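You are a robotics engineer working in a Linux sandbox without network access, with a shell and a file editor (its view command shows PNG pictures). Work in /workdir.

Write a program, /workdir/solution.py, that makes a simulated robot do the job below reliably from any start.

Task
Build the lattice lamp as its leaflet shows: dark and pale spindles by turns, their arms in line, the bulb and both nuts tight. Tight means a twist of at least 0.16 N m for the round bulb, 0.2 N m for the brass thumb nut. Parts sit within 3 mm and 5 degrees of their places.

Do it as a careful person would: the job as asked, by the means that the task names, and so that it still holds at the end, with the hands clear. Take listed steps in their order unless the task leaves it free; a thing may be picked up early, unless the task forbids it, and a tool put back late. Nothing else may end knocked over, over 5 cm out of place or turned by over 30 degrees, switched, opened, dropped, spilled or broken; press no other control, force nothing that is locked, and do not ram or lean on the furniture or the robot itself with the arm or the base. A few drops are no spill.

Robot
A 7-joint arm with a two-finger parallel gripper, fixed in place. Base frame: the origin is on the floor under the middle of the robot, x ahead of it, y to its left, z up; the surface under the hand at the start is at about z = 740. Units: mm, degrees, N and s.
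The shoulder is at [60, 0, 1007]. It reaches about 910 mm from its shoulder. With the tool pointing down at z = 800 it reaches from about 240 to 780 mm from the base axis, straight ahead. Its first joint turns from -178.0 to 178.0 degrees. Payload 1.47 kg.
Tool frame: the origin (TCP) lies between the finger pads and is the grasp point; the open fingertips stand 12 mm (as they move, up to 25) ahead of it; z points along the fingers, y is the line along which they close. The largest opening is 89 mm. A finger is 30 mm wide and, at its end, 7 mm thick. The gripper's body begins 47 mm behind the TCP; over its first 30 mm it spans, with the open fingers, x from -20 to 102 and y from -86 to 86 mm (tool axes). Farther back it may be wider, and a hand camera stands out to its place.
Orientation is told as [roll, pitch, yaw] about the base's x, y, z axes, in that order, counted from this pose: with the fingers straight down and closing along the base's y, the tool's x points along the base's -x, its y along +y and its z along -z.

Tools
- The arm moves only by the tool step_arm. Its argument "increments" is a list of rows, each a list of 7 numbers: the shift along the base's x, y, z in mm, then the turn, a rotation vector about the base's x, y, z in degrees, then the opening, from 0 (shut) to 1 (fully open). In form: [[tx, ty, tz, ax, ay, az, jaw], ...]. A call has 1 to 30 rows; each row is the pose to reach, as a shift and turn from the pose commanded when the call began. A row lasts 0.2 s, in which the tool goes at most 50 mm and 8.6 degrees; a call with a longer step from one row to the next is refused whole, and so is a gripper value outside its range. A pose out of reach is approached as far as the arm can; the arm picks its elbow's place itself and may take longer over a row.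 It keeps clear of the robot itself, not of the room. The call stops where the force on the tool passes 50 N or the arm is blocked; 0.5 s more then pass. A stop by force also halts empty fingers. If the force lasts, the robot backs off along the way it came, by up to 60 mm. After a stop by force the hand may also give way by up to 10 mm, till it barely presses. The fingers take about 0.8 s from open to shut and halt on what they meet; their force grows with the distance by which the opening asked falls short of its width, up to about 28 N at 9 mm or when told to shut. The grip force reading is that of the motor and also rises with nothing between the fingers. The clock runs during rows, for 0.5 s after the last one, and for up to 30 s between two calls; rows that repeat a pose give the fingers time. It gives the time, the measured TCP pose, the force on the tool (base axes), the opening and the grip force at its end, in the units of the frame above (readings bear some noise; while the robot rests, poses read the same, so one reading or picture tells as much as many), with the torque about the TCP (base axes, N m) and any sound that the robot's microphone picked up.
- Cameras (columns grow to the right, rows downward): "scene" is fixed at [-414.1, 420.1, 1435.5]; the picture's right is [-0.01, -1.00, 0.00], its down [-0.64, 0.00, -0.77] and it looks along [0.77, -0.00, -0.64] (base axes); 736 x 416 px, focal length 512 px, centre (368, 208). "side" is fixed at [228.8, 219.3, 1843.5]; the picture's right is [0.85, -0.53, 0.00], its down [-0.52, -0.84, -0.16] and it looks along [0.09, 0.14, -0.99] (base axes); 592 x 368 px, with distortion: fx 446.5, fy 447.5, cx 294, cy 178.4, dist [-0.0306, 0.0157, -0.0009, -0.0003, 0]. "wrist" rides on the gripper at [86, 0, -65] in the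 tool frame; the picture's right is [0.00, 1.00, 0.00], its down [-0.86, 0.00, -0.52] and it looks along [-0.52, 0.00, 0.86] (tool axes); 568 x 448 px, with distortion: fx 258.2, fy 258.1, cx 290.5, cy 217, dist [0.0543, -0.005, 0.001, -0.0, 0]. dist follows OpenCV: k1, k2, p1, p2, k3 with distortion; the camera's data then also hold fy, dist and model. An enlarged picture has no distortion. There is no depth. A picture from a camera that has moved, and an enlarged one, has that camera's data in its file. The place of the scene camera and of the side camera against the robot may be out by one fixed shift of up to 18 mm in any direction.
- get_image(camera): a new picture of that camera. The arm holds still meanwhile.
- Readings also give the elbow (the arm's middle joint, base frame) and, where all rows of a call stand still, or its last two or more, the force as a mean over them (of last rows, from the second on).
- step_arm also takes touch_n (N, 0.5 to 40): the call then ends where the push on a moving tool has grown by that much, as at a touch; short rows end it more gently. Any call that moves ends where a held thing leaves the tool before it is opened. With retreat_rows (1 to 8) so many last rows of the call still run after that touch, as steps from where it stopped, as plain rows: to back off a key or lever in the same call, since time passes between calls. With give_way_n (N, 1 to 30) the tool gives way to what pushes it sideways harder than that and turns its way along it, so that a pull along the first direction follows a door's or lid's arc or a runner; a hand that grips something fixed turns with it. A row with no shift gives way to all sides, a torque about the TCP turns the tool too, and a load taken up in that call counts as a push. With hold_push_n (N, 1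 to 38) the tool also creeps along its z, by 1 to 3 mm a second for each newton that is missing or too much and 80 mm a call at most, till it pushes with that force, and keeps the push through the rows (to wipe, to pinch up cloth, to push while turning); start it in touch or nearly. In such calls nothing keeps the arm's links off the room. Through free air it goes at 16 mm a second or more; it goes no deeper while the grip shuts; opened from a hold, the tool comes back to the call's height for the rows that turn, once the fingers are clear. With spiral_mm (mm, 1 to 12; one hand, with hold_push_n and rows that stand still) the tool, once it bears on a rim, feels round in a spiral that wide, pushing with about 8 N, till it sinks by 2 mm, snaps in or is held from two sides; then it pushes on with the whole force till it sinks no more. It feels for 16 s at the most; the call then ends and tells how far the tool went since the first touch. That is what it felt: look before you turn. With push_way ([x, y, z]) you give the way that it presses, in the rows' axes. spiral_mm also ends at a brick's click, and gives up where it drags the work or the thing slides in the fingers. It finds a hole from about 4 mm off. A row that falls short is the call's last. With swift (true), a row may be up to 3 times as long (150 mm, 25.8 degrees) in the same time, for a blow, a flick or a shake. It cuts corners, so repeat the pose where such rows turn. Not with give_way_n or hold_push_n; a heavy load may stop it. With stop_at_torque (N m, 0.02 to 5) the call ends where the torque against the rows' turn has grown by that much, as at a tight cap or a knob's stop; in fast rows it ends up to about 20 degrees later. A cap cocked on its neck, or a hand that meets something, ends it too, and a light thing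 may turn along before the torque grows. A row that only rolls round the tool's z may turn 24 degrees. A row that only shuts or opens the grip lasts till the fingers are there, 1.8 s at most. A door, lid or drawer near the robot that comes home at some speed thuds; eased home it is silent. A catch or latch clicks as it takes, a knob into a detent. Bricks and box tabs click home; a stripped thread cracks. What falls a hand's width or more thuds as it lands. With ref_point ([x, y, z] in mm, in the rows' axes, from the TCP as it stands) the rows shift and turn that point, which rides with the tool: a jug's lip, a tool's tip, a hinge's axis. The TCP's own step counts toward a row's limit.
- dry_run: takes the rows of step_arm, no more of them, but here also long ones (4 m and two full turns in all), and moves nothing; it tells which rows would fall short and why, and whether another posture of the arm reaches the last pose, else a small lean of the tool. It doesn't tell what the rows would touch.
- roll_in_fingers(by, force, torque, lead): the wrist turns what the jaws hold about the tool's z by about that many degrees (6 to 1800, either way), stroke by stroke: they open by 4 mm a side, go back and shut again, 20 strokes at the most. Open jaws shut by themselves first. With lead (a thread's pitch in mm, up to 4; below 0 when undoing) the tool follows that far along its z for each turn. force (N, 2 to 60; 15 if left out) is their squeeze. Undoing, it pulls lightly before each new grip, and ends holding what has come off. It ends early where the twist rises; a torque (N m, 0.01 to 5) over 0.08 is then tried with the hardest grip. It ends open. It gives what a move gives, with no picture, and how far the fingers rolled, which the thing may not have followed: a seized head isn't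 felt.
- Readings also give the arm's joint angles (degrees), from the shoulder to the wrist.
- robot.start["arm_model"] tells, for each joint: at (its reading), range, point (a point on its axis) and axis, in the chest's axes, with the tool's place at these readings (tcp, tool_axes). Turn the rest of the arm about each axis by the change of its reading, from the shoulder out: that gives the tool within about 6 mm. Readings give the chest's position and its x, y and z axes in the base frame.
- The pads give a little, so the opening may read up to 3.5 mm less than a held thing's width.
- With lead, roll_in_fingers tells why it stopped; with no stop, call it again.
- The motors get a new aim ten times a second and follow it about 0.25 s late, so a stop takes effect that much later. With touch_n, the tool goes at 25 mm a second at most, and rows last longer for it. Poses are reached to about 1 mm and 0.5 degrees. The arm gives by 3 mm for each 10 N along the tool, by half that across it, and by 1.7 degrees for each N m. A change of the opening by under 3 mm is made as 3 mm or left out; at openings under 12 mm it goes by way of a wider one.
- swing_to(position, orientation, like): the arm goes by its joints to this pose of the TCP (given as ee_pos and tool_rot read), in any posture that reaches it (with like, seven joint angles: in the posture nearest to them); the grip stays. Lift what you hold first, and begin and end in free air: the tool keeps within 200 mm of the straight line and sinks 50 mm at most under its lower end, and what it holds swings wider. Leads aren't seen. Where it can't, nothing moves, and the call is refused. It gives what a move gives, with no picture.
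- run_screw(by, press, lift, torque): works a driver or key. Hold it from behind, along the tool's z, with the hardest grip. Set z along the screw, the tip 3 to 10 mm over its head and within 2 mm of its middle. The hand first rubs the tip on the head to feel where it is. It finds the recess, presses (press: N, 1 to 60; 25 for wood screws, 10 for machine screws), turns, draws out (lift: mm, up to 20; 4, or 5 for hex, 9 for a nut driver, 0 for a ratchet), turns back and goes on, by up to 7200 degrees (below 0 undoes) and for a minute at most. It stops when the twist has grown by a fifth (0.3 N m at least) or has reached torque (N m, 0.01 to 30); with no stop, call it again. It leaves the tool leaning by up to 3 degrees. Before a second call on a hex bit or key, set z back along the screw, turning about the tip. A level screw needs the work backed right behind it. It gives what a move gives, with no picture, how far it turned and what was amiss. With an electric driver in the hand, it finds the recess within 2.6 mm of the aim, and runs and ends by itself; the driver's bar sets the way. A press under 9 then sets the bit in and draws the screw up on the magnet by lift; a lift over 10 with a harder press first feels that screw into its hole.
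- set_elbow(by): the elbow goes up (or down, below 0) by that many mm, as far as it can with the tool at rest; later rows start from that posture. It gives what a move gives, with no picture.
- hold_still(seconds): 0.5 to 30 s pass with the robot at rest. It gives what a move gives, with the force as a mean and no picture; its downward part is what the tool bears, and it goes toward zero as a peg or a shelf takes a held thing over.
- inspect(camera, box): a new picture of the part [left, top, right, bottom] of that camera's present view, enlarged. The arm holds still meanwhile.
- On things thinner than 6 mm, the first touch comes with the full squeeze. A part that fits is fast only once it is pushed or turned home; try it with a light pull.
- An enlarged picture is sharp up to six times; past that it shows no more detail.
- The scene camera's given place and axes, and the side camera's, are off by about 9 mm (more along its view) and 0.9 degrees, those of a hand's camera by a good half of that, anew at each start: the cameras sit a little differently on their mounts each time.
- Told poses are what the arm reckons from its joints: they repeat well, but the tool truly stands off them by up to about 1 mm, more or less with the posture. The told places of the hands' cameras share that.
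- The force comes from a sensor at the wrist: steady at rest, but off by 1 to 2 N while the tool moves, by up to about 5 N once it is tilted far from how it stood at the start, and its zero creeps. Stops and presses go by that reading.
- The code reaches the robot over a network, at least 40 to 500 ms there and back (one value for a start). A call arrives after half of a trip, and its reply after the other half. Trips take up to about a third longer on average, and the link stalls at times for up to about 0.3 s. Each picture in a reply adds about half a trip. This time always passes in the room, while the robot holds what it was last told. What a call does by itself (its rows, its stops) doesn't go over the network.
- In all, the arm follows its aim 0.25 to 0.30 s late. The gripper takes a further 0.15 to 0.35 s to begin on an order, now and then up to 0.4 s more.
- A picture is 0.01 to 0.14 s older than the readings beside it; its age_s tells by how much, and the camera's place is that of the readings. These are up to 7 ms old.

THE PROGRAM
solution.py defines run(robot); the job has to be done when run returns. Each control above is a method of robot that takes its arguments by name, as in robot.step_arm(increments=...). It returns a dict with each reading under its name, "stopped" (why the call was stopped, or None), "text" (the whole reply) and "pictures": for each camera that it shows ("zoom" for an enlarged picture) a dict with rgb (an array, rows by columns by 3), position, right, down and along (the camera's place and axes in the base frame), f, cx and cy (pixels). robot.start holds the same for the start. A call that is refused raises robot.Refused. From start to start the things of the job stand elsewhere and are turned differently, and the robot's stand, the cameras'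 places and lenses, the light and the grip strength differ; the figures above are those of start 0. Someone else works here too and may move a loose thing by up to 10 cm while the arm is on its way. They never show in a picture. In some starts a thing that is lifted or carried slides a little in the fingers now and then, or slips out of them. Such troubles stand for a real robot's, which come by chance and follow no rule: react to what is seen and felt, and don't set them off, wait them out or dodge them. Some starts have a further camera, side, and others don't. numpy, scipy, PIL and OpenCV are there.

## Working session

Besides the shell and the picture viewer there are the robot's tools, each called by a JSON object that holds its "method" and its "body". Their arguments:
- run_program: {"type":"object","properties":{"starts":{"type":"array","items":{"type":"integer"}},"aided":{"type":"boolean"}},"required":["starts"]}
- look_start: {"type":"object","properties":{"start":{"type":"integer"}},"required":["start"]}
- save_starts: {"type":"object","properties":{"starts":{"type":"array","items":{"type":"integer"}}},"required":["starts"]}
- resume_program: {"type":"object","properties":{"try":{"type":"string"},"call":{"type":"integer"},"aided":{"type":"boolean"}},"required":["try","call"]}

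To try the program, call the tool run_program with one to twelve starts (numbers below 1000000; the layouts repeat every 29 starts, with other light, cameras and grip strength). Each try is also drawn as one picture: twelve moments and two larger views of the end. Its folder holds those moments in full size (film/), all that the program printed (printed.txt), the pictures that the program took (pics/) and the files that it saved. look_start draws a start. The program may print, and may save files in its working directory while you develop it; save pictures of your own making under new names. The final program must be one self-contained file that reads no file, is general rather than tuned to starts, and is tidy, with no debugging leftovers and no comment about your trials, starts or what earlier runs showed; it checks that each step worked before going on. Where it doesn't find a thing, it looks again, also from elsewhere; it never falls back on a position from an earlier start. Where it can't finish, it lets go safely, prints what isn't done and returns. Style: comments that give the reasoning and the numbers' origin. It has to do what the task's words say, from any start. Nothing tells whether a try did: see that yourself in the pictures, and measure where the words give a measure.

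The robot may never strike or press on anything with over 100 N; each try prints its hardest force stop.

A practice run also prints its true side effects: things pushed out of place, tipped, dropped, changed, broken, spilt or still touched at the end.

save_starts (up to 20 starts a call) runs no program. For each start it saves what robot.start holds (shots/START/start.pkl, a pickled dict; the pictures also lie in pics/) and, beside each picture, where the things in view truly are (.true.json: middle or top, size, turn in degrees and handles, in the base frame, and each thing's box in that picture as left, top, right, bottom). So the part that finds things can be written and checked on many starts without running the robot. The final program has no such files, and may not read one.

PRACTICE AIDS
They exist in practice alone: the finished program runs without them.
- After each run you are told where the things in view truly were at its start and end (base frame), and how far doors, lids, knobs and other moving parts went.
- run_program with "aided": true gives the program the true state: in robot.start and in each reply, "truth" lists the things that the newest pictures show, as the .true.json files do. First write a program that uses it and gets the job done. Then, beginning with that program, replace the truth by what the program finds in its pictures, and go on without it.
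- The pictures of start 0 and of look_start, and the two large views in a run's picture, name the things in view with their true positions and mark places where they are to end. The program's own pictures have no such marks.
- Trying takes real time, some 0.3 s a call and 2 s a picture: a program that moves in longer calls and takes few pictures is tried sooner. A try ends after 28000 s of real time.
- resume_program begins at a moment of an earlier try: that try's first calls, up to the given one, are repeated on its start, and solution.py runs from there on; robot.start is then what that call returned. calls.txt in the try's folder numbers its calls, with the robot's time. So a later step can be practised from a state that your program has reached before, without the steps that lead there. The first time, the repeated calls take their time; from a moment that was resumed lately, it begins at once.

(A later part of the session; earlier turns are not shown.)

```bash
cd /workdir && cat src/20_models.py dev/h.py dev/x6.py dev/off.py dg.sh
```

```text
# ---------------------------------------------------------------------------
# The kit and the hand, as measured in enlarged pictures.  A thing's origin is the middle of
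# its foot, with z up as it stands and x along its length.
# ---------------------------------------------------------------------------
TABLE = 740.
ROW, PITCH, ROD_X, ROD_TOP = -42.5, 36., 103., 210.     # the lattice, in the plinth's frame
BAR_TOP, POST_LENGTH, TENON = 42., 62., 9.
SLOT_Y, SLOT_FLOOR, SLOT_TOP, STAND_FLOOR = -14.5, 24., 40.6, 12.
SOCKET_Y, SOCKET_TOP, HOLDER_FLOOR, BULB_WAIST = 40., 72.5, 5.4, 56.6
RACK_HOLES, PEGS = (-96, -48, 0, 48, 96), (-87, -29, 29, 87)


def mirrored(half, middle):
    return [(r, middle - z) for r, z in half[::-1]] + [(r, middle + z) for r, z in half]


def block(length, width, low, high, colour, x=0., y=0.):
    return Box((x - length / 2, x + length / 2), (y - width / 2, y + width / 2), (low, high), colour=colour)


def spindle(colour):
    half = [(6.65, 7.6), (4.8, 11.2), (7.6, 16.35), (8.1, 19.25), (6.25, 22.6), (4.1, 26.3), (8.4, 27.8), (8.4, 31),
            (4.95, 31), (4.95, 38.2), (3.75, 40)]
    arm = [(3.75, 8.75), (3.3, 11.1), (4.9, 13.7), (4.9, 15), (2.9, 17.4)]
    return Shape(Lathe(mirrored(half, 40), colour=colour), block(17.5, 17.5, 32.4, 47.6, colour),
                 *[Lathe(arm, shift(z=40) @ turn('y', side), colour) for side in (90, -90)])


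def rail(height, *more):
    return Shape(block(240, 28, 0, height, 'dark'), *[Rim(5.4, shift(x, 0, height)) for x in (ROD_X, -ROD_X)], *more)


SHAPES = {
    'plinth': Shape(
        block(269, 144.4, 0, 22, 'dark'), block(240, 28, 22, BAR_TOP, 'dark', y=ROW),
        *[block(196.4, 3.7, 22, SLOT_TOP, 'dark', y=SLOT_Y + side) for side in (5.1, -5.1)],
        *[Rim(5.5, shift(k * PITCH, ROW, BAR_TOP)) for k in range(-2, 3)],
        *[Lathe([(3.8, BAR_TOP), (3.8, ROD_TOP - 2), (2.7, ROD_TOP)], shift(x, ROW), 'brass') for x in (ROD_X, -ROD_X)],
        Lathe([(19.9, 22), (19.9, 24), (12.9, 30), (12.9, SOCKET_TOP)], shift(0, SOCKET_Y), 'brass'),
        Rim(8.6, shift(0, SOCKET_Y, SOCKET_TOP))),
    'dark spindle': spindle('dark'),
    'pale spindle': spindle('pale'),
    'post': Shape(
        Lathe(mirrored([(11.95, 1), (11.25, 3.1), (9.5, 5.05), (10.55, 8.5), (11.6, 13), (10.3, 17.45), (9, 20.95),
                        (11.9, 24), (11.9, 31)], 31), colour='dark'),
        Rim(5.5, shift(z=62)), Rim(5.5, turn('x', 180))),
    'nut': Shape(Lathe([(11.6, 0), (13, 1.5), (13, 13.6), (3, 24.7)], colour='brass')),
    'middle rail': rail(20, *[Rim(6, shift(k * PITCH, 0, 20)) for k in range(-2, 3)]),
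    'top rail': rail(16, *[block(length, 10.3, low, high, 'pale', x=24 * k) for k in range(-2, 3)
                           for length, low, high in ((22, 16, 22.6), (14, 22.6, 29), (5, 29, 35))]),
    'bulb': Shape(Lathe([(2.8, 0), (5.3, 2), (6.1, 4), (6.8, 4), (6.8, 19), (8.25, 19), (13.6, 33), (21.1, 45.2),
                         (22.8, BULB_WAIST), (18.9, 68.4), (8.3, 76.8)], colour='white')),
    'panel': Shape(block(179.6, 3, 0, 149.5, 'amber')),
    'stand': Shape(block(200, 60, 0, STAND_FLOOR, 'beech'), *[block(200, 7, STAND_FLOOR, 34, 'beech', y=y) for y in (7, -7)]),
    'holder': Shape(block(70, 60, 0, 21, 'beech'), Rim(7.4, shift(z=21))),
    'rack': Shape(block(250, 60, 0, 20, 'beech'), *[Rim(5.5, shift(x, 0, 20)) for x in RACK_HOLES]),
    'pegs': Shape(block(230, 59, 0, 12, 'beech'), *[Lathe([(3, 12), (3, 30)], shift(x), 'beech') for x in PEGS]),
    'leaflet': Shape(Box((-210, 210), (0, 3), (0, 297), turn('x', -28), 'white')),
}
PARTS = {'top rail': 1, 'middle rail': 1, 'panel': 1, 'bulb': 1, 'nut': 2, 'post': 4, 'dark spindle': 5, 'pale spindle': 5}
KIT = {'leaflet': 1, 'rack': 2, 'pegs': 1, 'holder': 1, **PARTS}


def fingertip(opening):
    """How far the tips stand ahead of the TCP: they swing on 55 mm links."""
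    return np.sqrt(55. ** 2 - (opening / 2 - 9.) ** 2) - 30.


def finger_boxes(opening, grown=0.):
    """Blade, its backing, its hinge and the slanting outer link of both fingers."""
    face, tip = opening / 2, fingertip(opening)
    sizes = [(16, 0, 7, 0, 41), (9, 7, 14, 9, 41), (15, 4, 19, 39, 72), (9, 19, 28, 46, 75),
             (9, 28, 39, 53, 85), (9, 39, 44, 57 + opening / 9, 90), (9, 44, 56 - opening / 8, 58 + opening / 4, 90)]
    return [Box((-x - grown, x + grown), sorted((side * (face + inner - grown / 2), side * (face + outer + grown))),
                (tip - back - grown, tip - front + grown))
            for x, inner, outer, front, back in sizes for side in (1, -1)]


def finger_outline(opening):
    """The straight stretches of the fingers' outline, as (x, out from the pad, back from the tip)."""
    ends = [((17.15, 6.65, 3), (17.15, 6.65, 11)), ((15.3, 2.5, .85), (15.3, 6.5, .85)),
            ((-13.95, 0, 5), (-13.95, 0, 35)), ((-11, 0, 1), (11, 0, 1)), ((7.5, 10.5, 10.35), (7.5, 13, 10.35))]
    return Lines([[(x, side * (opening / 2 + y), fingertip(opening) - z) for x, y, z in pair]
                  for pair in ends for side in (1, -1)])


HAND_BODY = [
    Box((-25, 31), (-52, 52), (-84, -47)), Box((-32, 35), (-51, 51), (-120, -84)),
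    Box((-38, 38), (-54, 50), (-185, -120)), Box((-58, -30), (-18, 18), (-121, -81)),
    Box((-14, 14), (-15, 15), (-33, -5), shift(86, 0, -65) @ turn('y', -31)),       # the camera
    Box((-75, -10), (-7, 7), (-30, -14), shift(86, 0, -65) @ turn('y', -31)),       # its stalk
]


@functools.lru_cache(None)
def finger_screen(opening):
    """What of the hand may hide things from its camera."""
    return Shape(*finger_boxes(opening, 1.2), HAND_BODY[0])


# ---- development harness ----
import pickle, time, builtins, os, traceback
from PIL import Image
np.set_printoptions(suppress=True,precision=2,linewidth=170)
_log=open('log.txt','w')
def log(*a): builtins.print(*a,file=_log,flush=True)
def print(*a): log('PRINT',*a); builtins.print(*a)
def show(T): return np.r_[T[:3,3].round(1), Rotation.from_matrix(T[:3,:3]).as_euler('xyz',degrees=True).round(1)].tolist()
def diff(A,B):
    "B against A: shift of the origin and turn, base axes"
    return np.r_[(B[:3,3]-A[:3,3]).round(1),np.degrees(untwist(B@inverse(A))[3:]).round(1)].tolist()
class Proxy:
    def __init__(s,robot,n=0): s.r=robot; s.n=n; s.start=robot.start; s.Refused=robot.Refused; s.truth=None
    def __getattr__(s,name):
        def call(**k):
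            r=getattr(s.r,name)(**k); s.n+=1
            if r.get('truth'): s.truth=r['truth']
            if name not in ('get_image','inspect','hold_still'):
                o={a:b for a,b in k.items() if a!='increments'}
                inc=k.get('increments'); d=f"{len(inc)}x{np.round(inc[-1],1).tolist()}" if inc else ''
                if name=='dry_run': log(f'  #{s.n} dry',r['text'][:200]); return r
                st=(r['stopped'] or '').replace('the force on the tool changed by as much as was asked','TOUCH')
                log(f"  #{s.n} {name if name!='step_arm' else ''}{d}{o or ''} -> {r['ee_pos']} F{r['wrist_force']} T{r['ft_torque']} w{r['gripper_width']} {'j'+str(np.round(r['joint angles']).astype(int).tolist()) if len(k.get('increments',()))>8 else ''} {st[:170]}".replace(', ',',').replace('.0,',',').replace('.0]',']'))
                t=r['text']
                if name in('roll_in_fingers',) or 'sound' in t or 'spiral_mm' in k: log('    TEXT',' | '.join(l for l in t.split('\n') if not l.startswith(('ee_pos','tool_rot','wrist_f','ft_t','gripper_w','grip_f','joint a','elbow','chest','time','joints allow','mean f'))))
            return r
        return call
def overlay(view,things,others=()):
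    im=(255*(view.rgb/255.)**.7).astype('uint8')
    for t in things:
        X,n=view.outline(t.shape,t.pose,[o for o in others if o is not t])
        for u in view.project(X)[0]: cv2.circle(im,(int(round(u[0])),int(round(u[1]))),0,(0,255,255),-1)
    return im
def state(w):
    return dict(n=w.robot.n,things=[(t.kind,t.pose.copy(),t.place) for t in w.table.things],outline=w.table.outline,error=w.arm.camera.error,mount=w.arm.camera.mount,tone=w.arm.camera.table_tone,jaw=w.arm.jaw,aim=w.arm.aim,
        held=w.table.things.index(w.held) if w.held else None,in_hand=w.in_hand,grip=grips(w.held.kind).index(w.grip) if w.held else None,extra={k:v for k,v in vars(w).items() if isinstance(v,(int,float,str,np.ndarray,set))})
def checkpoint(w,name=''):
    os.makedirs('ck',exist_ok=True); d=state(w); d['start']=w.start0; pickle.dump(d,open(f'ck/{w.robot.n}.pkl','wb')); log('CHECKPOINT',w.robot.n,name,'t',w.arm.reply['time'])
_W=[]
def _view(s,picture,_old=Arm.view):
    v=_old(s,picture)
    if _W:
        w=_W[0]; w.track(); os.makedirs('v',exist_ok=True); v.n=w.robot.n
        pic=dict(picture); pic['rgb']=cv2.imencode('.png',np.ascontiguousarray(picture['rgb'][...,:3]))[1]
        pickle.dump(dict(state(w),pic=pic,tool=s.pose,opening=s.opening,truth=w.robot.truth),open(f'v/{v.n}.pkl','wb'))
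    return v
Arm.view=_view
_M=[]
def _match(thing,views,others,_old=match):
    r=_old(thing,views,others)
    if _W and views and hasattr(views[-1],'n') and not _W[0].__dict__.get('quiet'):
        v=views[-1]; v.drawn=getattr(v,'drawn',{}); v.drawn[thing.kind,tuple((thing.centre/30).round())]=Thing(thing.kind,thing.pose.copy(),thing.shape); _M.append((v,thing.kind,r,thing.pose.copy()))
    return r
match=_match
def flush():
    for v in {id(m[0]):m[0] for m in _M}.values(): Image.fromarray(overlay(v,v.drawn.values())).save(f'v/{v.n}.jpg',quality=92)
    out=list(_M); _M.clear(); return out
def true_error(w,kind,pose):
    c=apply(pose,SHAPES[kind].centre); T=[q for q in (w.robot.truth or []) if q.get('name','').replace('bored ','')==kind and 'centre' in q]
    if not T: return ''
    q=min(T,key=lambda q:np.linalg.norm(q['centre']-c)); lean=angle_between(pose[:3,2],UP)
    return f"TRUE {(q['centre']-c).round(1).tolist()} tilt {min(q.get('tilt',0),180-q.get('tilt',0))} vs {min(lean,180-lean):.1f}"+(f" yaw {(q['yaw']-bearing(pose[:3,0])+90)%180-90:.1f}" if kind!='post' else '')
def sc(m): return f'{m[2][0]:.2f}/{m[2][1]}'
def wrapm(cls,name,after,before=None):
    if not hasattr(cls,name): return
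    old=getattr(cls,name)
    def new(s,*a,**k):
        b=before(s,*a,**k) if before else None; r=None
        try: r=old(s,*a,**k); return r
        finally:
            try: after(s,r,b,*a,**k)
            except Exception: log(traceback.format_exc()[-300:])
    setattr(cls,name,new)
def _look(w,r,b,t,*a):
    m=flush(); log('look',m[-1][0].n,t.kind,sc(m[-1]),diff(b,t.pose),true_error(w,t.kind,t.pose))
wrapm(Worker,'look',_look,lambda w,t,*a:t.pose.copy())
def _take(w,r,b,p,*a):
    m=flush(); log('take',m and m[-1][0].n,m and sc(m[-1]),m and diff(b,m[-1][3]),m and true_error(w,p.thing.kind,m[-1][3]),'w',w.arm.opening)
wrapm(Worker,'take',_take,lambda w,p,*a:p.thing.pose.copy())
def _lih(w,r,b,v,*a):
    m=flush(); t=w.held; log('in hand',v.n,' '.join(sc(x) for x in m),diff(m[0][3],m[-1][3]),'ACCEPTED' if np.abs(b-w.in_hand).max()>1e-6 else '',true_error(w,t.kind,m[0][3]))
wrapm(Worker,'look_in_hand',_lih,lambda w,*a:w.in_hand.copy())
def _lap(w,r,b,v):
    t=w.held; match(t,[v],w.table.others(t)); m=flush(); log('along panel',v.n,sc(m[-1]),'change in panel axes',show(inverse(b)@w.in_hand))
wrapm(Worker,'look_along_panel',_lap,lambda w,*a:w.in_hand.copy())
def _refit(tb,r,b,base,*a):
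    flush(); log('refit',base.kind,f'{r[0]:.2f}/{r[1]}',diff(b,base.pose))
wrapm(Table,'refit',_refit,lambda tb,base,*a:base.pose.copy())
wrapm(Worker,'lower',lambda w,r,b,goal,*a:log('lowered',((w.arm.pose@w.in_hand)[:3,3]-goal[:3,3]).round(1).tolist(),'calls',w.robot.n-b),lambda w,*a:w.robot.n)
def _verify(w,r,b,t,*a):
    m=flush(); T=twin(t.kind,m[-1][3],b); log('judge',m[-1][0].n,t.name,r,sc(m[-1]),diff(b@shift(*SHAPES[t.kind].centre),T@shift(*SHAPES[t.kind].centre)),true_error(w,t.kind,m[-1][3]))
wrapm(Builder,'sight',lambda w,r,b,p,v:p.kind=='panel' and log('sight panel',r and show(inverse(w.goal(p)[1])@r.pose)))
def _fit(thing,views,others,st,slacks=(3., 2., 1.2, .7, .4, .3),_old=fit):
    _old(thing,views,others,st,slacks)
    if _W and getattr(_W[0],'lining',None) is not None and 'spindle' in thing.kind: _W[0].lining.append(thing); match(thing,views,others)
fit=_fit
def _lined(w,r,b):
    flush(); P=w.table.plinth.pose
    for k in range(0,len(w.lining),10): log('arms',' '.join(f"{wrap(2*(bearing(t.pose[:3,0])-bearing(P[:3,0])))/2:.1f}({true_error(w,t.kind,t.pose).split(' ')[-1]})" for t in w.lining[k:k+10]))
    w.lining=None
wrapm(Builder,'line_up_arms',_lined,lambda w:setattr(w,'lining',[]))
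wrapm(Builder,'push_flat',lambda w,r,b,t:log('PUSHED FLAT',t.place))
wrapm(Builder,'start_thread',lambda w,r,b:log('STARTED THREAD'))
wrapm(Builder,'judge',_verify,lambda w,t,*a:w.goal(t)[1].copy())
def _confirm(w,r,b,t,V):
    if len(V)>2: m=flush(); log('confirm',t.kind,sc(m[-1]),show(t.pose))
wrapm(Worker,'confirm',_confirm)
def _plan(w,p,b,place,things,*a):
    if p: log(f'plan {place.name} cost {p.cost:.1f} tilt {p.grip.tilt} final {p.final} take',show(p.source@p.grip.tool),'put',show(p.goal@p.grip.tool),f'{time.process_time()-b:.1f}s')
wrapm(Builder,'plan',_plan,lambda *a:time.process_time())
def _quiet(tb,*a):
    _W[0].quiet=True; return list(tb.things),time.process_time()
def _rec(tb,r,b,*a):
    w=_W[0]; w.quiet=False; log(f'recognise {time.process_time()-b[1]:.0f}s missing',{k:tb.missing(k) for k in KIT if tb.missing(k)},'gone',[t.kind for t in b[0] if t not in tb.things])
    for t in tb.things:
        if t not in b[0]: log('  +' if len(b[0])<3 else '+',t.kind,f'{getattr(t,"sc",0):.2f}/{getattr(t,"ed",0):.2f}',show(t.pose),true_error(w,t.kind,t.pose))
    log('  rejected',[(t.kind,round(float(t.sc),2),t.centre.round().tolist()) for t in sorted((t for t in tb.rejected if not any(overlap(t,o) for o in tb.things)),key=lambda t:-t.sc)[:3]])
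wrapm(Table,'recognise',_rec,_quiet)
def _trials(s,*a,_old=Table.trials):
    for q,e,t in _old(s,*a): t.sc=q; t.ed=e; yield q,e,t
Table.trials=_trials
wrapm(Builder,'install',lambda w,r,b,p:None,lambda w,p:checkpoint(w,'BUILD '+p.name))
wrapm(Builder,'recover',lambda w,r,b,*a:None,lambda w,p,*a:(checkpoint(w,'RECOVER '+p.name),side(w,w.arm.pose[:3,3]-[0,0,40],110),log('TRUTH',[(q['name'][-7:],q['centre'],q['tilt']) for q in w.robot.truth or [] if np.linalg.norm(np.array(q['centre'])-w.arm.pose[:3,3])<250])))
def begin(robot,ck=None):
    if ck is None:
        w=Builder(Proxy(robot)); w.start0={k:v for k,v in robot.start.items()}
    else:
        d=pickle.load(open(f'/workdir/runs/{ck[0]}/ck/{ck[1]}.pkl','rb')); p=Proxy(robot,d['n']); p.start=d['start']; w=Builder(p); w.start0=d['start']
        vars(w).update(d['extra']); w.arm.note(robot.start); w.arm.jaw=d['jaw']; w.arm.aim=d.get('aim',w.arm.pose); w.arm.camera.error=d['error']; w.arm.camera.table_tone=d['tone']; w.table.outline=d['outline']
        for k,T,b in d['things']: t=Thing(k,T); t.place=b; w.table.things.append(t)
        w.table.plinth=w.table.things[0]; w.held=None if d['held'] is None else w.table.things[d['held']]; w.in_hand=d['in_hand']
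        if w.held: w.grip=grips(w.held.kind)[d['grip']]
    _W.append(w); return w
def side(w,p,h=70,cam='scene',name=None):
    sc=w.start0['pictures'][cam]; c=np.array(p)-sc['position']; d=c@sc['along']; u=sc['cx']+sc['f']*(c@sc['right'])/d; v=sc['cy']+sc['f']*(c@sc['down'])/d; r=sc['f']*h/d; H,W=sc['rgb'].shape[:2]
    pic=w.robot.inspect(camera=cam,box=[max(0,u-r*1.3),max(0,v-r),min(W,u+r*1.3),min(H,v+r)])['pictures']['zoom']
    os.makedirs('v',exist_ok=True); Image.fromarray((255*(pic['rgb'][...,:3]/255.)**.7).astype('uint8')).save(f'v/{w.robot.n}s.jpg',quality=92)
CK=None
ONLY=None
PATIENCE=3
def run(robot):
    w=begin(robot,CK)
    try:
        if not CK: w.survey()
        w.read_leaflet()
        if ONLY: w.places=[p for p in w.places if any(k in p.name for k in ONLY)]
        w.build(); checkpoint(w,'end'); w.empty_hand()
    except Exception as e:
        log('FAIL',repr(e),[f'{f.name}:{f.lineno}' for f in traceback.extract_tb(e.__traceback__) if f.name!='new']); checkpoint(w,'fail')
        side(w,w.arm.pose[:3,3],70)
    print('undone',[p.name for p in w.undone()])
    side(w,w.table.plinth.centre,140)
exec(open('/workdir/dev/dv.py').read())
class FA(Arm):
    def __init__(s,cam): s.shoulder=np.array([60,0,1007.]); s.joints=np.zeros(7); s.pose=hand_pose((400,100,1080),90); s.camera=cam; s.opening=40.
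def world(s):
    cam=Camera(); th,ol,cam.error,cam.table_tone=pickle.load(open(f'/workdir/dev/world{s}.pkl','rb'))
    tb=Table(cam); tb.things=[Thing(*x) for x in th]; tb.plinth=tb.things[0]; tb.outline=ol
    b=Builder.__new__(Builder); b.arm=FA(cam); b.table=tb; b.planner=Planner(b.arm,tb); b.held=None; b.read_leaflet(); return b
def prebuild(b,upto='panel'):
    for p in b.places:
        if p.name==upto: return p
        L=b.table.loose(p.kind)
        if not L: L=[Thing(p.kind,np.eye(4))]; b.table.things+=L
        L[0].pose=b.goal(p)[1]; L[0].place=p.name
def ckworld(run,n):
    d=pickle.load(open(glob.glob(f'/workdir/runs/*{run}')[-1]+f'/ck/{n}.pkl','rb')); cam=Camera(); cam.error=d['error']; cam.mount=d['mount']
    tb=Table(cam); tb.outline=d['outline']
    for k,T,p in d['things']: t=Thing(k,T); t.place=p; tb.things.append(t)
    tb.plinth=tb.things[0]
    b=Builder.__new__(Builder); b.arm=FA(cam); b.table=tb; b.planner=Planner(b.arm,tb); b.held=None; b.read_leaflet(); return b
# digest of a run's log
grep -v '^  #\|^  +' /workdir/runs/$1/log.txt | cut -c1-${2:-170}
```

```bash
cd /workdir && bash dg.sh 031_start9 200 | tail -32; ls runs/031_start9/ck | sort -n | tail -5
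```

```text
refit plinth 0.73/227 [-0.2, -0.1, -0.1, -0.0, 0.0, 0.2]
lowered [0.4, -0.2, 1.1] calls 3
    TEXT fingers rolled: 360.0 | strokes: 4
    TEXT fingers rolled: 360.0 | strokes: 4
    TEXT fingers rolled: 360.0 | strokes: 4
    TEXT fingers rolled: 360.0 | strokes: 4
    TEXT fingers rolled: 360.0 | strokes: 4
    TEXT fingers rolled: 360.0 | strokes: 4
    TEXT fingers rolled: 1.0 | strokes: 2 | stopped: the twist at the wrist rose to the torque asked for
judge 652 right nut True 0.97/347 [1.0, -0.5, 1.8, 0.0, 0.1, -0.0] 
arms 0.8(-0.7) 0.0(-0.9) -0.3(0.4) 1.8(-1.6) -0.7(0.9) 0.4(-0.2) -2.1(1.3) 0.2(-1.0) 0.7(-1.6) -0.4(0.5)
CHECKPOINT 667 BUILD panel t 1499.8
confirm panel 0.72/888 [760.3, 256.2, 751.4, 3.1, 0.1, 130.0]
plan panel cost 9.0 tilt 30 final False take [734.7, 296.0, 900.8, 178.6, 30.0, 131.9] put [503.5, 204.4, 889.7, 180.0, 30.0, -60.0] 0.1s
look 686 panel 0.89/224 [-0.2, -0.2, 0.0, -0.1, 0.1, -0.0] 
plan panel cost 6.3 tilt 30 final False take [734.7, 295.9, 900.8, 178.7, 30.0, 131.9] put [447.0, 278.0, 889.7, 180.0, 30.0, 135.0] 0.1s
take 690 0.78/463 [0.1, 0.1, 0.0, 0.0, -0.0, -0.0]  w 2.9
lowered [0.8, -0.3, -0.6] calls 3
PRINT panel: stopped in row 5: the force on the tool passed its limit at 56 N (the readings are from after the stop); the commanded pose is now the measured one
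lowered [0.7, 2.1, -6.5] calls 5
PRINT panel: stopped in row 5: the force on the tool passed its limit at 55 N (the readings are from after the stop); the commanded pose is now the measured one
lowered [-0.0, 1.8, -0.8] calls 3
along panel 748 0.64/205 change in panel axes [15.9, -0.4, -6.7, -0.0, -6.2, -0.0]
refit plinth 0.66/361 [0.7, -0.7, 0.1, -0.0, -0.0, -0.1]
sight panel [0.3, -0.5, 0.1, -3.8, 0.2, 0.1]
sight panel [0.1, -0.8, -4.8, 1.6, -1.5, -0.5]
sight panel [3.5, 1.1, -1.3, -3.3, -0.5, -0.1]
sight panel [3.6, 1.1, -1.8, 0.1, -0.4, 0.0]
sight panel [1.2, -0.4, 0.4, -0.2, -0.2, 0.2]
judge 813 panel True 0.85/607 [0.6, -0.7, 0.4, -0.3, -0.1, 0.2] 
CHECKPOINT 813 end t 1750.2
PRINT undone []
559.pkl
587.pkl
620.pkl
667.pkl
813.pkl
```

```bash
cd /workdir && bash dg.sh 031_start11 200 | tail -60; cat dev/ty2.py
```

```text
in hand 568 0.77/609 0.77/609 0.78/609 0.79/609 0.77/609 [0.0, 0.0, 0.0, 0.0, -0.0, -0.0]  
refit plinth 0.80/129 [-0.4, -0.4, -0.0, -0.0, 0.0, -0.0]
lowered [0.3, -0.3, 0.8] calls 6
judge 579 top rail True 0.81/686 [-0.2, -0.1, 1.4, 0.4, -0.6, 0.1] 
CHECKPOINT 579 BUILD left nut t 958.0
plan left nut cost 0.7 tilt 0 final True take [572.2, 28.8, 767.4, 180.0, 0.0, -45.0] put [385.4, 334.9, 974.8, 180.0, -0.0, -48.9] 0.1s
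look 584 nut 0.97/319 [-0.1, 0.4, -0.5, 0.0, 0.0, 0.0] 
plan left nut cost -1.8 tilt 0 final True take [572.1, 29.2, 766.9, -180.0, 0.0, -45.0] put [385.4, 334.9, 974.8, 180.0, -0.0, -48.9] 0.0s
take 588 0.94/730 [-0.1, 0.3, -0.4, -0.0, 0.0, 0.0]  w 25.7
in hand 597 0.92/211 0.92/211 0.93/212 0.93/212 0.92/211 [0.0, 0.0, 0.0, 0.0, -0.0, -0.0]  
refit plinth 0.62/10 [0.1, 0.4, 0.0, -0.0, 0.0, -0.0]
lowered [0.2, -0.5, 1.4] calls 3
    TEXT fingers rolled: 360.0 | strokes: 3
    TEXT fingers rolled: 360.0 | strokes: 3
    TEXT fingers rolled: 360.0 | strokes: 3
    TEXT fingers rolled: 360.0 | strokes: 3
    TEXT fingers rolled: 360.0 | strokes: 3
    TEXT fingers rolled: 360.0 | strokes: 3
    TEXT fingers rolled: 30.0 | strokes: 2 | stopped: the twist at the wrist rose to the torque asked for
judge 612 left nut True 0.97/343 [0.8, -0.7, 0.6, 0.0, 0.0, 0.0] 
CHECKPOINT 612 BUILD right nut t 1176.7
plan right nut cost 0.8 tilt 0 final True take [501.5, 51.5, 767.3, 180.0, 0.0, -45.0] put [521.0, 180.2, 974.9, 180.0, -0.0, -33.9] 0.0s
look 617 nut 0.95/322 [0.2, 0.3, -0.4, -0.0, 0.0, 0.0] 
plan right nut cost -1.7 tilt 0 final True take [501.7, 51.8, 767.0, 180.0, 0.0, -45.0] put [521.0, 180.2, 974.9, 180.0, -0.0, -48.9] 0.0s
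take 621 0.95/728 [-0.2, 0.2, -0.6, -0.1, 0.0, -0.0]  w 25.4
in hand 630 0.88/193 0.88/193 0.88/195 0.89/196 0.88/193 [0.0, 0.0, 0.0, 0.0, 0.0, -0.0]  
refit plinth 0.67/161 [-0.1, 0.7, 0.0, 0.0, -0.0, -0.1]
lowered [-0.2, -0.4, 1.2] calls 3
    TEXT fingers rolled: 360.0 | strokes: 3
    TEXT fingers rolled: 360.0 | strokes: 3
    TEXT fingers rolled: 360.0 | strokes: 3
    TEXT fingers rolled: 360.0 | strokes: 3
    TEXT fingers rolled: 360.0 | strokes: 3
    TEXT fingers rolled: 360.0 | strokes: 3
    TEXT fingers rolled: 360.0 | strokes: 7
    TEXT fingers rolled: 127.0 | strokes: 3 | stopped: the twist at the wrist rose to the torque asked for
judge 646 right nut True 0.99/333 [0.2, -0.0, 1.0, -0.0, 0.0, 0.0] 
PUSHED FLAT lower spindle 5
PUSHED FLAT upper spindle 4
PUSHED FLAT lower spindle 5
PUSHED FLAT upper spindle 4
PUSHED FLAT lower spindle 5
PUSHED FLAT upper spindle 4
arms -0.7(0.7) 0.5(-0.6) 26.1(-19.2) -0.2(0.2) -4.3(4.3) -0.4(-0.6) 0.1(-1.1) -0.2(-0.8) -0.2(0.2) -1.6(0.5)
arms -0.6(0.5) 0.8(-0.8) 24.8(-17.8) -0.7(0.7) -3.6(3.5) -0.0(-1.0) -0.0(-1.0) -0.3(-0.8) 0.1(-0.2) -1.5(0.4)
arms -0.0(-0.0) 1.0(-1.0) 17.9(-11.0) 0.2(-0.3) -3.6(3.5) -0.7(-0.4) -0.7(-0.3) -0.5(-0.5) 0.4(-0.5) -1.6(0.6)
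CHECKPOINT 745 BUILD panel t 1690.2
confirm panel 0.65/897 [746.0, 141.5, 752.3, 3.5, -0.2, 143.5]
plan panel cost 1.6 tilt 0 final True take [696.0, 190.9, 914.1, -176.5, -0.2, 143.5] put [434.5, 335.1, 930.2, -177.0, 0.0, 131.0] 0.0s
look 765 panel 0.71/231 [0.6, 0.9, -0.1, 0.2, -0.1, 0.2] 
plan panel cost -1.3 tilt 0 final True take [696.2, 191.2, 914.1, -176.7, -0.2, 143.6] put [434.5, 335.1, 930.2, -177.0, 0.0, 131.0] 0.0s
take 769 0.78/558 [-0.2, -0.3, 0.0, -0.0, -0.0, -0.3]  w 2.7
along panel 778 0.79/222 change in panel axes [1.8, -0.2, -0.8, -0.1, -0.7, 0.0]
refit plinth 0.61/354 [0.5, -1.1, 0.0, -0.0, -0.0, 0.1]
sight panel [1.4, 0.4, -0.9, -3.4, -0.1, -0.1]
sight panel [0.9, 0.3, -1.6, 0.2, -0.1, -0.0]
sight panel [-0.2, -1.0, 0.1, -0.2, -0.1, -0.0]
judge 826 panel True 0.77/622 [-0.8, -0.4, 0.1, -0.1, 0.1, -0.0] 
CHECKPOINT 826 end t 1814.5
PRINT undone []
# turns of spindles on the lamp: from the last picture that showed it unturned to the first that showed it turned
import sys,glob,pickle,re,numpy as np
for run in sys.argv[1:]:
    last={}; cks=[(int(m[1]),m[2]) for m in re.finditer(r'CHECKPOINT (\d+) (.*?) t ',open(run+'/log.txt').read())]
    ph=lambda n:([c for k,c in cks if k<n] or [''])[-1].replace('BUILD ','')
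    for n in sorted(int(re.findall(r'\d+',f.split('/')[-1])[0]) for f in glob.glob(f'{run}/v/*.pkl')):
        d=pickle.load(open(f'{run}/v/{n}.pkl','rb')); T=d['truth'] or []
        if not d['things']: continue
        P=d['things'][0][1]; py=np.degrees(np.arctan2(P[1,0],P[0,0]))
        for q in T:
            if 'spindle' in q['name']:
                c=(np.array(q['centre'])-P[:3,3])@P[:3,:3]
                if abs(c[1]+42.5)<4 and abs(c[0])<80 and min(abs(c[2]-73),abs(c[2]-155))<4:
                    key=(int(c[2]>100),int(round(c[0]/36))); y=round((q['yaw']-py+90)%180-90)
                    if key in last and abs(last[key][0]-y)>2: print(run[5:],key,last[key][0],'->',y,last[key][1],ph(last[key][1]),'..',n,ph(n))
                    if key not in last or abs(last[key][0]-y)>2: last[key]=(y,n)
                    else: last[key]=(last[key][0],n)
```

```bash
cd /workdir && python3 dev/ty2.py runs/031_start11 runs/031_start9 runs/031_start5 runs/031_start12 runs/030_start6 runs/030_start7 runs/029_start* ; bash dg.sh 031_start11 160 | grep -n "lower spindle\|middle rail\|judge\|CHECKPOINT" | sed -n 1,80p | cut -c1-170
```

```text
031_start11 (0, 2) 0 -> 26 597 left nut .. 612 left nut
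031_start11 (0, 2) 26 -> 18 696 right nut .. 717 right nut
031_start11 (0, 2) 18 -> 7 730 right nut .. 751 panel
029_start19 (1, 1) 0 -> 3 624 top rail .. 635 top rail
029_start19 (1, 1) 3 -> -6 653 left nut .. 677 left nut
029_start19 (0, 2) 0 -> -7 653 left nut .. 677 left nut
029_start19 (1, 2) 0 -> 4 653 left nut .. 677 left nut
029_start19 (1, 1) -6 -> -1 726 right nut .. 749 right nut
029_start19 (0, 2) -7 -> -4 726 right nut .. 749 right nut
029_start19 (1, 2) 4 -> 0 726 right nut .. 749 right nut
029_start19 (0, 2) -4 -> -1 760 right nut .. 780 right nut
3:CHECKPOINT 69 BUILD bulb t 71.0
14:judge 99 bulb True 0.93/206 [0.8, -1.0, 0.8, 0.0, 0.0, 0.0] 
15:CHECKPOINT 99 BUILD lower left post t 231.5
23:judge 128 lower left post True 0.91/670 [0.2, -0.1, 0.2, -0.0, 0.1, 0.0] TRUE [0.2, -0.5, 0.4] tilt 0 vs 0.1
24:CHECKPOINT 128 BUILD lower right post t 274.3
32:judge 157 lower right post True 0.87/669 [0.1, 0.3, 0.8, 0.2, 0.0, 0.0] TRUE [0.3, 0.5, -0.3] tilt 0 vs 0.1
33:CHECKPOINT 157 BUILD lower spindle 5 t 317.4
34:plan lower spindle 5 cost 1.5 tilt 20 final True take [290.4, 579.6, 810.6, 180.0, 20.0, 130.7] put [496.5, 207.9, 832.2, 180.0, 20.0, 131.1] 0.2s
36:plan lower spindle 5 cost -1.1 tilt 20 final True take [289.9, 580.0, 809.5, 180.0, 20.1, 134.2] put [496.5, 207.9, 832.2, 180.0, 20.0, 131.1] 0.0s
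41:judge 186 lower spindle 5 True 0.90/527 [0.2, 0.1, -0.5, -0.3, 0.1, 0.1] TRUE [0.3, -0.2, 1.2] tilt 0 vs 0.3 yaw -0.3
42:CHECKPOINT 186 BUILD lower spindle 1 t 359.8
43:plan lower spindle 1 cost 3.5 tilt 20 final True take [423.5, 538.8, 794.0, -180.0, 20.0, -72.3] put [410.1, 307.7, 826.3, -180.0, 20.0, -48.8] 0.2s
45:plan lower spindle 1 cost 1.6 tilt 20 final True take [423.1, 539.5, 792.9, 179.8, 20.2, -70.0] put [410.1, 307.7, 826.3, -180.0, 20.0, -48.8] 0.0s
50:judge 215 lower spindle 1 True 0.85/538 [0.2, -0.1, -0.3, 0.1, 0.3, -0.4] TRUE [-0.6, -0.4, 1.4] tilt 0 vs 0.3 yaw 0.2
51:CHECKPOINT 215 BUILD lower spindle 4 t 404.6
52:plan lower spindle 4 cost 2.1 tilt 0 final True take [598.2, 106.6, 806.0, 180.0, 0.0, -42.7] put [477.4, 230.1, 827.0, 180.0, 0.0, 131.1] 0.4s
54:plan lower spindle 4 cost -0.4 tilt 0 final True take [598.7, 106.4, 805.7, 179.9, 0.1, -39.0] put [477.4, 230.1, 827.0, 180.0, 0.0, 131.1] 0.0s
59:judge 244 lower spindle 4 True 0.84/508 [-0.9, 1.3, 1.9, -0.4, -0.2, -0.4] TRUE [1.5, -1.6, -0.7] tilt 0 vs 0.4 yaw 0.4
60:CHECKPOINT 244 BUILD lower spindle 3 t 450.9
61:plan lower spindle 3 cost 2.7 tilt -10 final True take [488.0, 441.6, 800.5, 180.0, -10.0, 116.0] put [456.2, 254.7, 832.4, 180.0, -10.0, 131.1] 0.1s
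63:plan lower spindle 3 cost 0.2 tilt -10 final True take [487.8, 442.7, 800.0, 179.9, -9.8, 114.1] put [456.2, 254.7, 832.4, 180.0, -10.0, 131.1] 0.0s
68:judge 272 lower spindle 3 True 0.87/473 [-0.2, 0.2, 0.5, -0.0, -0.1, -0.0] TRUE [0.4, -0.6, 0.7] tilt 0 vs 0.1 yaw -0.0
69:CHECKPOINT 272 BUILD lower spindle 2 t 487.6
70:plan lower spindle 2 cost 2.1 tilt 0 final True take [635.6, 76.1, 806.0, 180.0, -0.0, 138.4] put [430.1, 284.5, 826.7, -180.0, -0.0, -49.0] 0.3s
72:plan lower spindle 2 cost -0.4 tilt 0 final True take [635.2, 76.9, 805.4, 180.0, 0.1, 140.6] put [430.1, 284.5, 826.7, -180.0, -0.0, -49.0] 0.0s
77:judge 301 lower spindle 2 True 0.81/337 [0.3, -0.1, 1.1, 0.5, 0.6, -1.1] TRUE [-0.5, -0.3, 0.4] tilt 0 vs 0.8 yaw 1.1
78:judge 314 lower spindle 2 True 0.58/740 [0.1, 0.3, 0.2, -0.1, 0.3, -0.2] TRUE [-0.3, -0.8, 1.3] tilt 0 vs 0.3 yaw 0.1
79:judge 314 lower spindle 3 True 0.55/737 [0.2, -0.2, 0.1, -0.2, 0.2, -0.0] TRUE [-0.0, -0.1, 1.4] tilt 0 vs 0.3 yaw -0.1
80:judge 314 lower spindle 4 True 0.60/729 [0.5, -0.0, 0.2, -0.1, -0.0, -1.0] TRUE [0.0, -0.2, 1.2] tilt 0 vs 0.1 yaw 1.0
81:judge 314 lower spindle 1 True 0.55/766 [-0.1, -0.0, 0.1, -0.3, 0.0, 1.1] TRUE [-0.4, -0.6, 1.4] tilt 0 vs 0.4 yaw -1.2
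82:judge 314 lower spindle 5 True 0.58/717 [0.6, -0.0, 0.1, -0.0, -0.3, -0.8] TRUE [0.3, -0.0, 1.3] tilt 0 vs 0.3 yaw 0.7
83:judge 314 lower right post True 0.60/531 [0.1, 0.0, 0.5, 0.1, 0.1, 0.0] TRUE [0.4, 0.2, 0.9] tilt 0 vs 0.1
84:judge 314 lower left post True 0.63/596 [-0.5, -0.5, 0.4, -0.1, 0.3, -0.0] TRUE [0.4, -0.5, 1.0] tilt 0 vs 0.3
85:CHECKPOINT 314 BUILD middle rail t 556.0
86:plan middle rail cost 1.5 tilt -15 final True take [226.4, 362.6, 771.1, 180.0, -15.0, -44.5] put [459.5, 250.9, 873.6, -180.0, -15.0, -48.9] 0.0s
87:look 319 middle rail 0.69/394 [0.1, -0.2, -0.0, -0.0, -0.0, 0.1] TRUE [-0.3, 0.6, -0.0] tilt 0 vs 0.0 yaw 0.5
88:plan middle rail cost -1.1 tilt -15 final True take [226.5, 362.4, 771.1, 180.0, -15.0, -44.5] put [459.5, 250.9, 873.6, -180.0, -15.0, -48.9] 0.0s
93:judge 343 middle rail True 0.68/372 [0.2, 0.3, 1.1, -0.2, 0.2, -0.1] TRUE [0.3, -0.3, 0.4] tilt 0 vs 0.3 yaw -0.0
94:CHECKPOINT 343 BUILD upper left post t 603.5
102:judge 371 upper left post True 0.87/585 [-0.1, -0.4, 1.2, 0.2, 0.2, -0.0] TRUE [-0.0, 1.1, 0.4] tilt 0 vs 0.3
103:CHECKPOINT 371 BUILD upper right post t 640.1
111:judge 399 upper right post True 0.83/621 [0.7, -1.1, 1.7, 0.1, -0.1, -0.0] TRUE [0.1, 0.9, -0.3] tilt 0 vs 0.1
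112:CHECKPOINT 399 BUILD upper spindle 5 t 683.8
118:refit middle rail 0.72/47 [0.2, 0.3, -0.0, -0.0, -0.0, -0.0]
120:judge 427 upper spindle 5 True 0.81/269 [0.2, -0.5, 1.1, 0.1, 0.3, -1.0] TRUE [-0.4, 0.7, 0.4] tilt 0 vs 0.3 yaw 0.8
121:CHECKPOINT 427 BUILD upper spindle 1 t 722.4
127:refit middle rail 0.82/75 [-0.5, 0.2, -0.0, -0.0, -0.0, 0.0]
129:judge 455 upper spindle 1 True 0.88/543 [0.4, -0.4, 0.3, 0.4, 0.4, 0.3] TRUE [-0.4, -0.0, 1.3] tilt 0 vs 0.6 yaw -0.4
130:CHECKPOINT 455 BUILD upper spindle 4 t 761.7
136:refit middle rail 0.63/60 [0.3, -0.3, 0.0, -0.0, -0.0, -0.0]
138:judge 482 upper spindle 4 True 0.85/479 [0.5, -0.1, -0.1, -0.0, -0.3, -0.0] TRUE [0.2, 0.3, 1.6] tilt 0 vs 0.4 yaw -0.1
139:CHECKPOINT 482 BUILD upper spindle 3 t 800.8
145:refit middle rail 0.80/51 [-0.0, 0.3, 0.0, -0.0, -0.0, 0.0]
147:judge 511 upper spindle 3 True 0.84/421 [-0.0, -0.5, 2.5, 0.2, 0.3, -0.3] TRUE [0.4, 0.3, -1.0] tilt 0 vs 0.3 yaw 0.2
148:CHECKPOINT 511 BUILD upper spindle 2 t 847.0
154:refit middle rail 0.87/28 [-0.1, -0.1, 0.0, 0.0, -0.0, 0.0]
156:judge 539 upper spindle 2 True 0.89/273 [-0.3, 1.2, -0.7, 0.7, 0.4, -0.5] TRUE [0.5, -1.5, 2.2] tilt 0 vs 0.8 yaw 0.3
157:judge 551 upper spindle 2 True 0.55/740 [0.4, 0.1, -0.2, -0.1, -0.2, 1.6] TRUE [-0.2, -0.3, 1.7] tilt 0 vs 0.3 yaw -1.8
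158:judge 551 upper spindle 3 True 0.60/738 [-0.0, 0.0, -0.1, -0.0, -0.1, -1.0] TRUE [0.5, -0.2, 1.6] tilt 0 vs 0.1 yaw 0.8
159:judge 551 upper spindle 4 True 0.55/704 [0.7, -0.6, -0.3, -0.1, -0.1, -0.8] TRUE [0.1, 0.5, 1.8] tilt 0 vs 0.2 yaw 0.6
160:judge 551 upper spindle 1 True 0.61/755 [-0.2, 0.2, -0.0, -0.1, -0.0, 0.3] TRUE [0.1, -0.6, 1.6] tilt 0 vs 0.2 yaw -0.5
161:judge 551 upper spindle 5 True 0.59/715 [0.3, 0.0, 0.0, -0.1, 0.1, 0.1] TRUE [-0.2, 0.0, 1.4] tilt 0 vs 0.2 yaw -0.2
162:judge 551 upper right post True 0.65/527 [0.2, 0.3, 0.4, 0.5, 0.4, 0.0] TRUE [0.6, -0.6, 1.1] tilt 0 vs 0.6
163:judge 551 upper left post True 0.60/598 [-0.3, -0.1, 0.3, -0.4, -0.0, -0.0] TRUE [0.6, -0.3, 1.3] tilt 0 vs 0.4
164:CHECKPOINT 551 BUILD top rail t 913.5
172:judge 579 top rail True 0.81/686 [-0.2, -0.1, 1.4, 0.4, -0.6, 0.1] 
173:CHECKPOINT 579 BUILD left nut t 958.0
188:judge 612 left nut True 0.97/343 [0.8, -0.7, 0.6, 0.0, 0.0, 0.0] 
189:CHECKPOINT 612 BUILD right nut t 1176.7
205:judge 646 right nut True 0.99/333 [0.2, -0.0, 1.0, -0.0, 0.0, 0.0] 
206:PUSHED FLAT lower spindle 5
208:PUSHED FLAT lower spindle 5
210:PUSHED FLAT lower spindle 5
215:CHECKPOINT 745 BUILD panel t 1690.2
226:judge 826 panel True 0.77/622 [-0.8, -0.4, 0.1, -0.1, 0.1, -0.0] 
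227:CHECKPOINT 826 end t 1814.5
```

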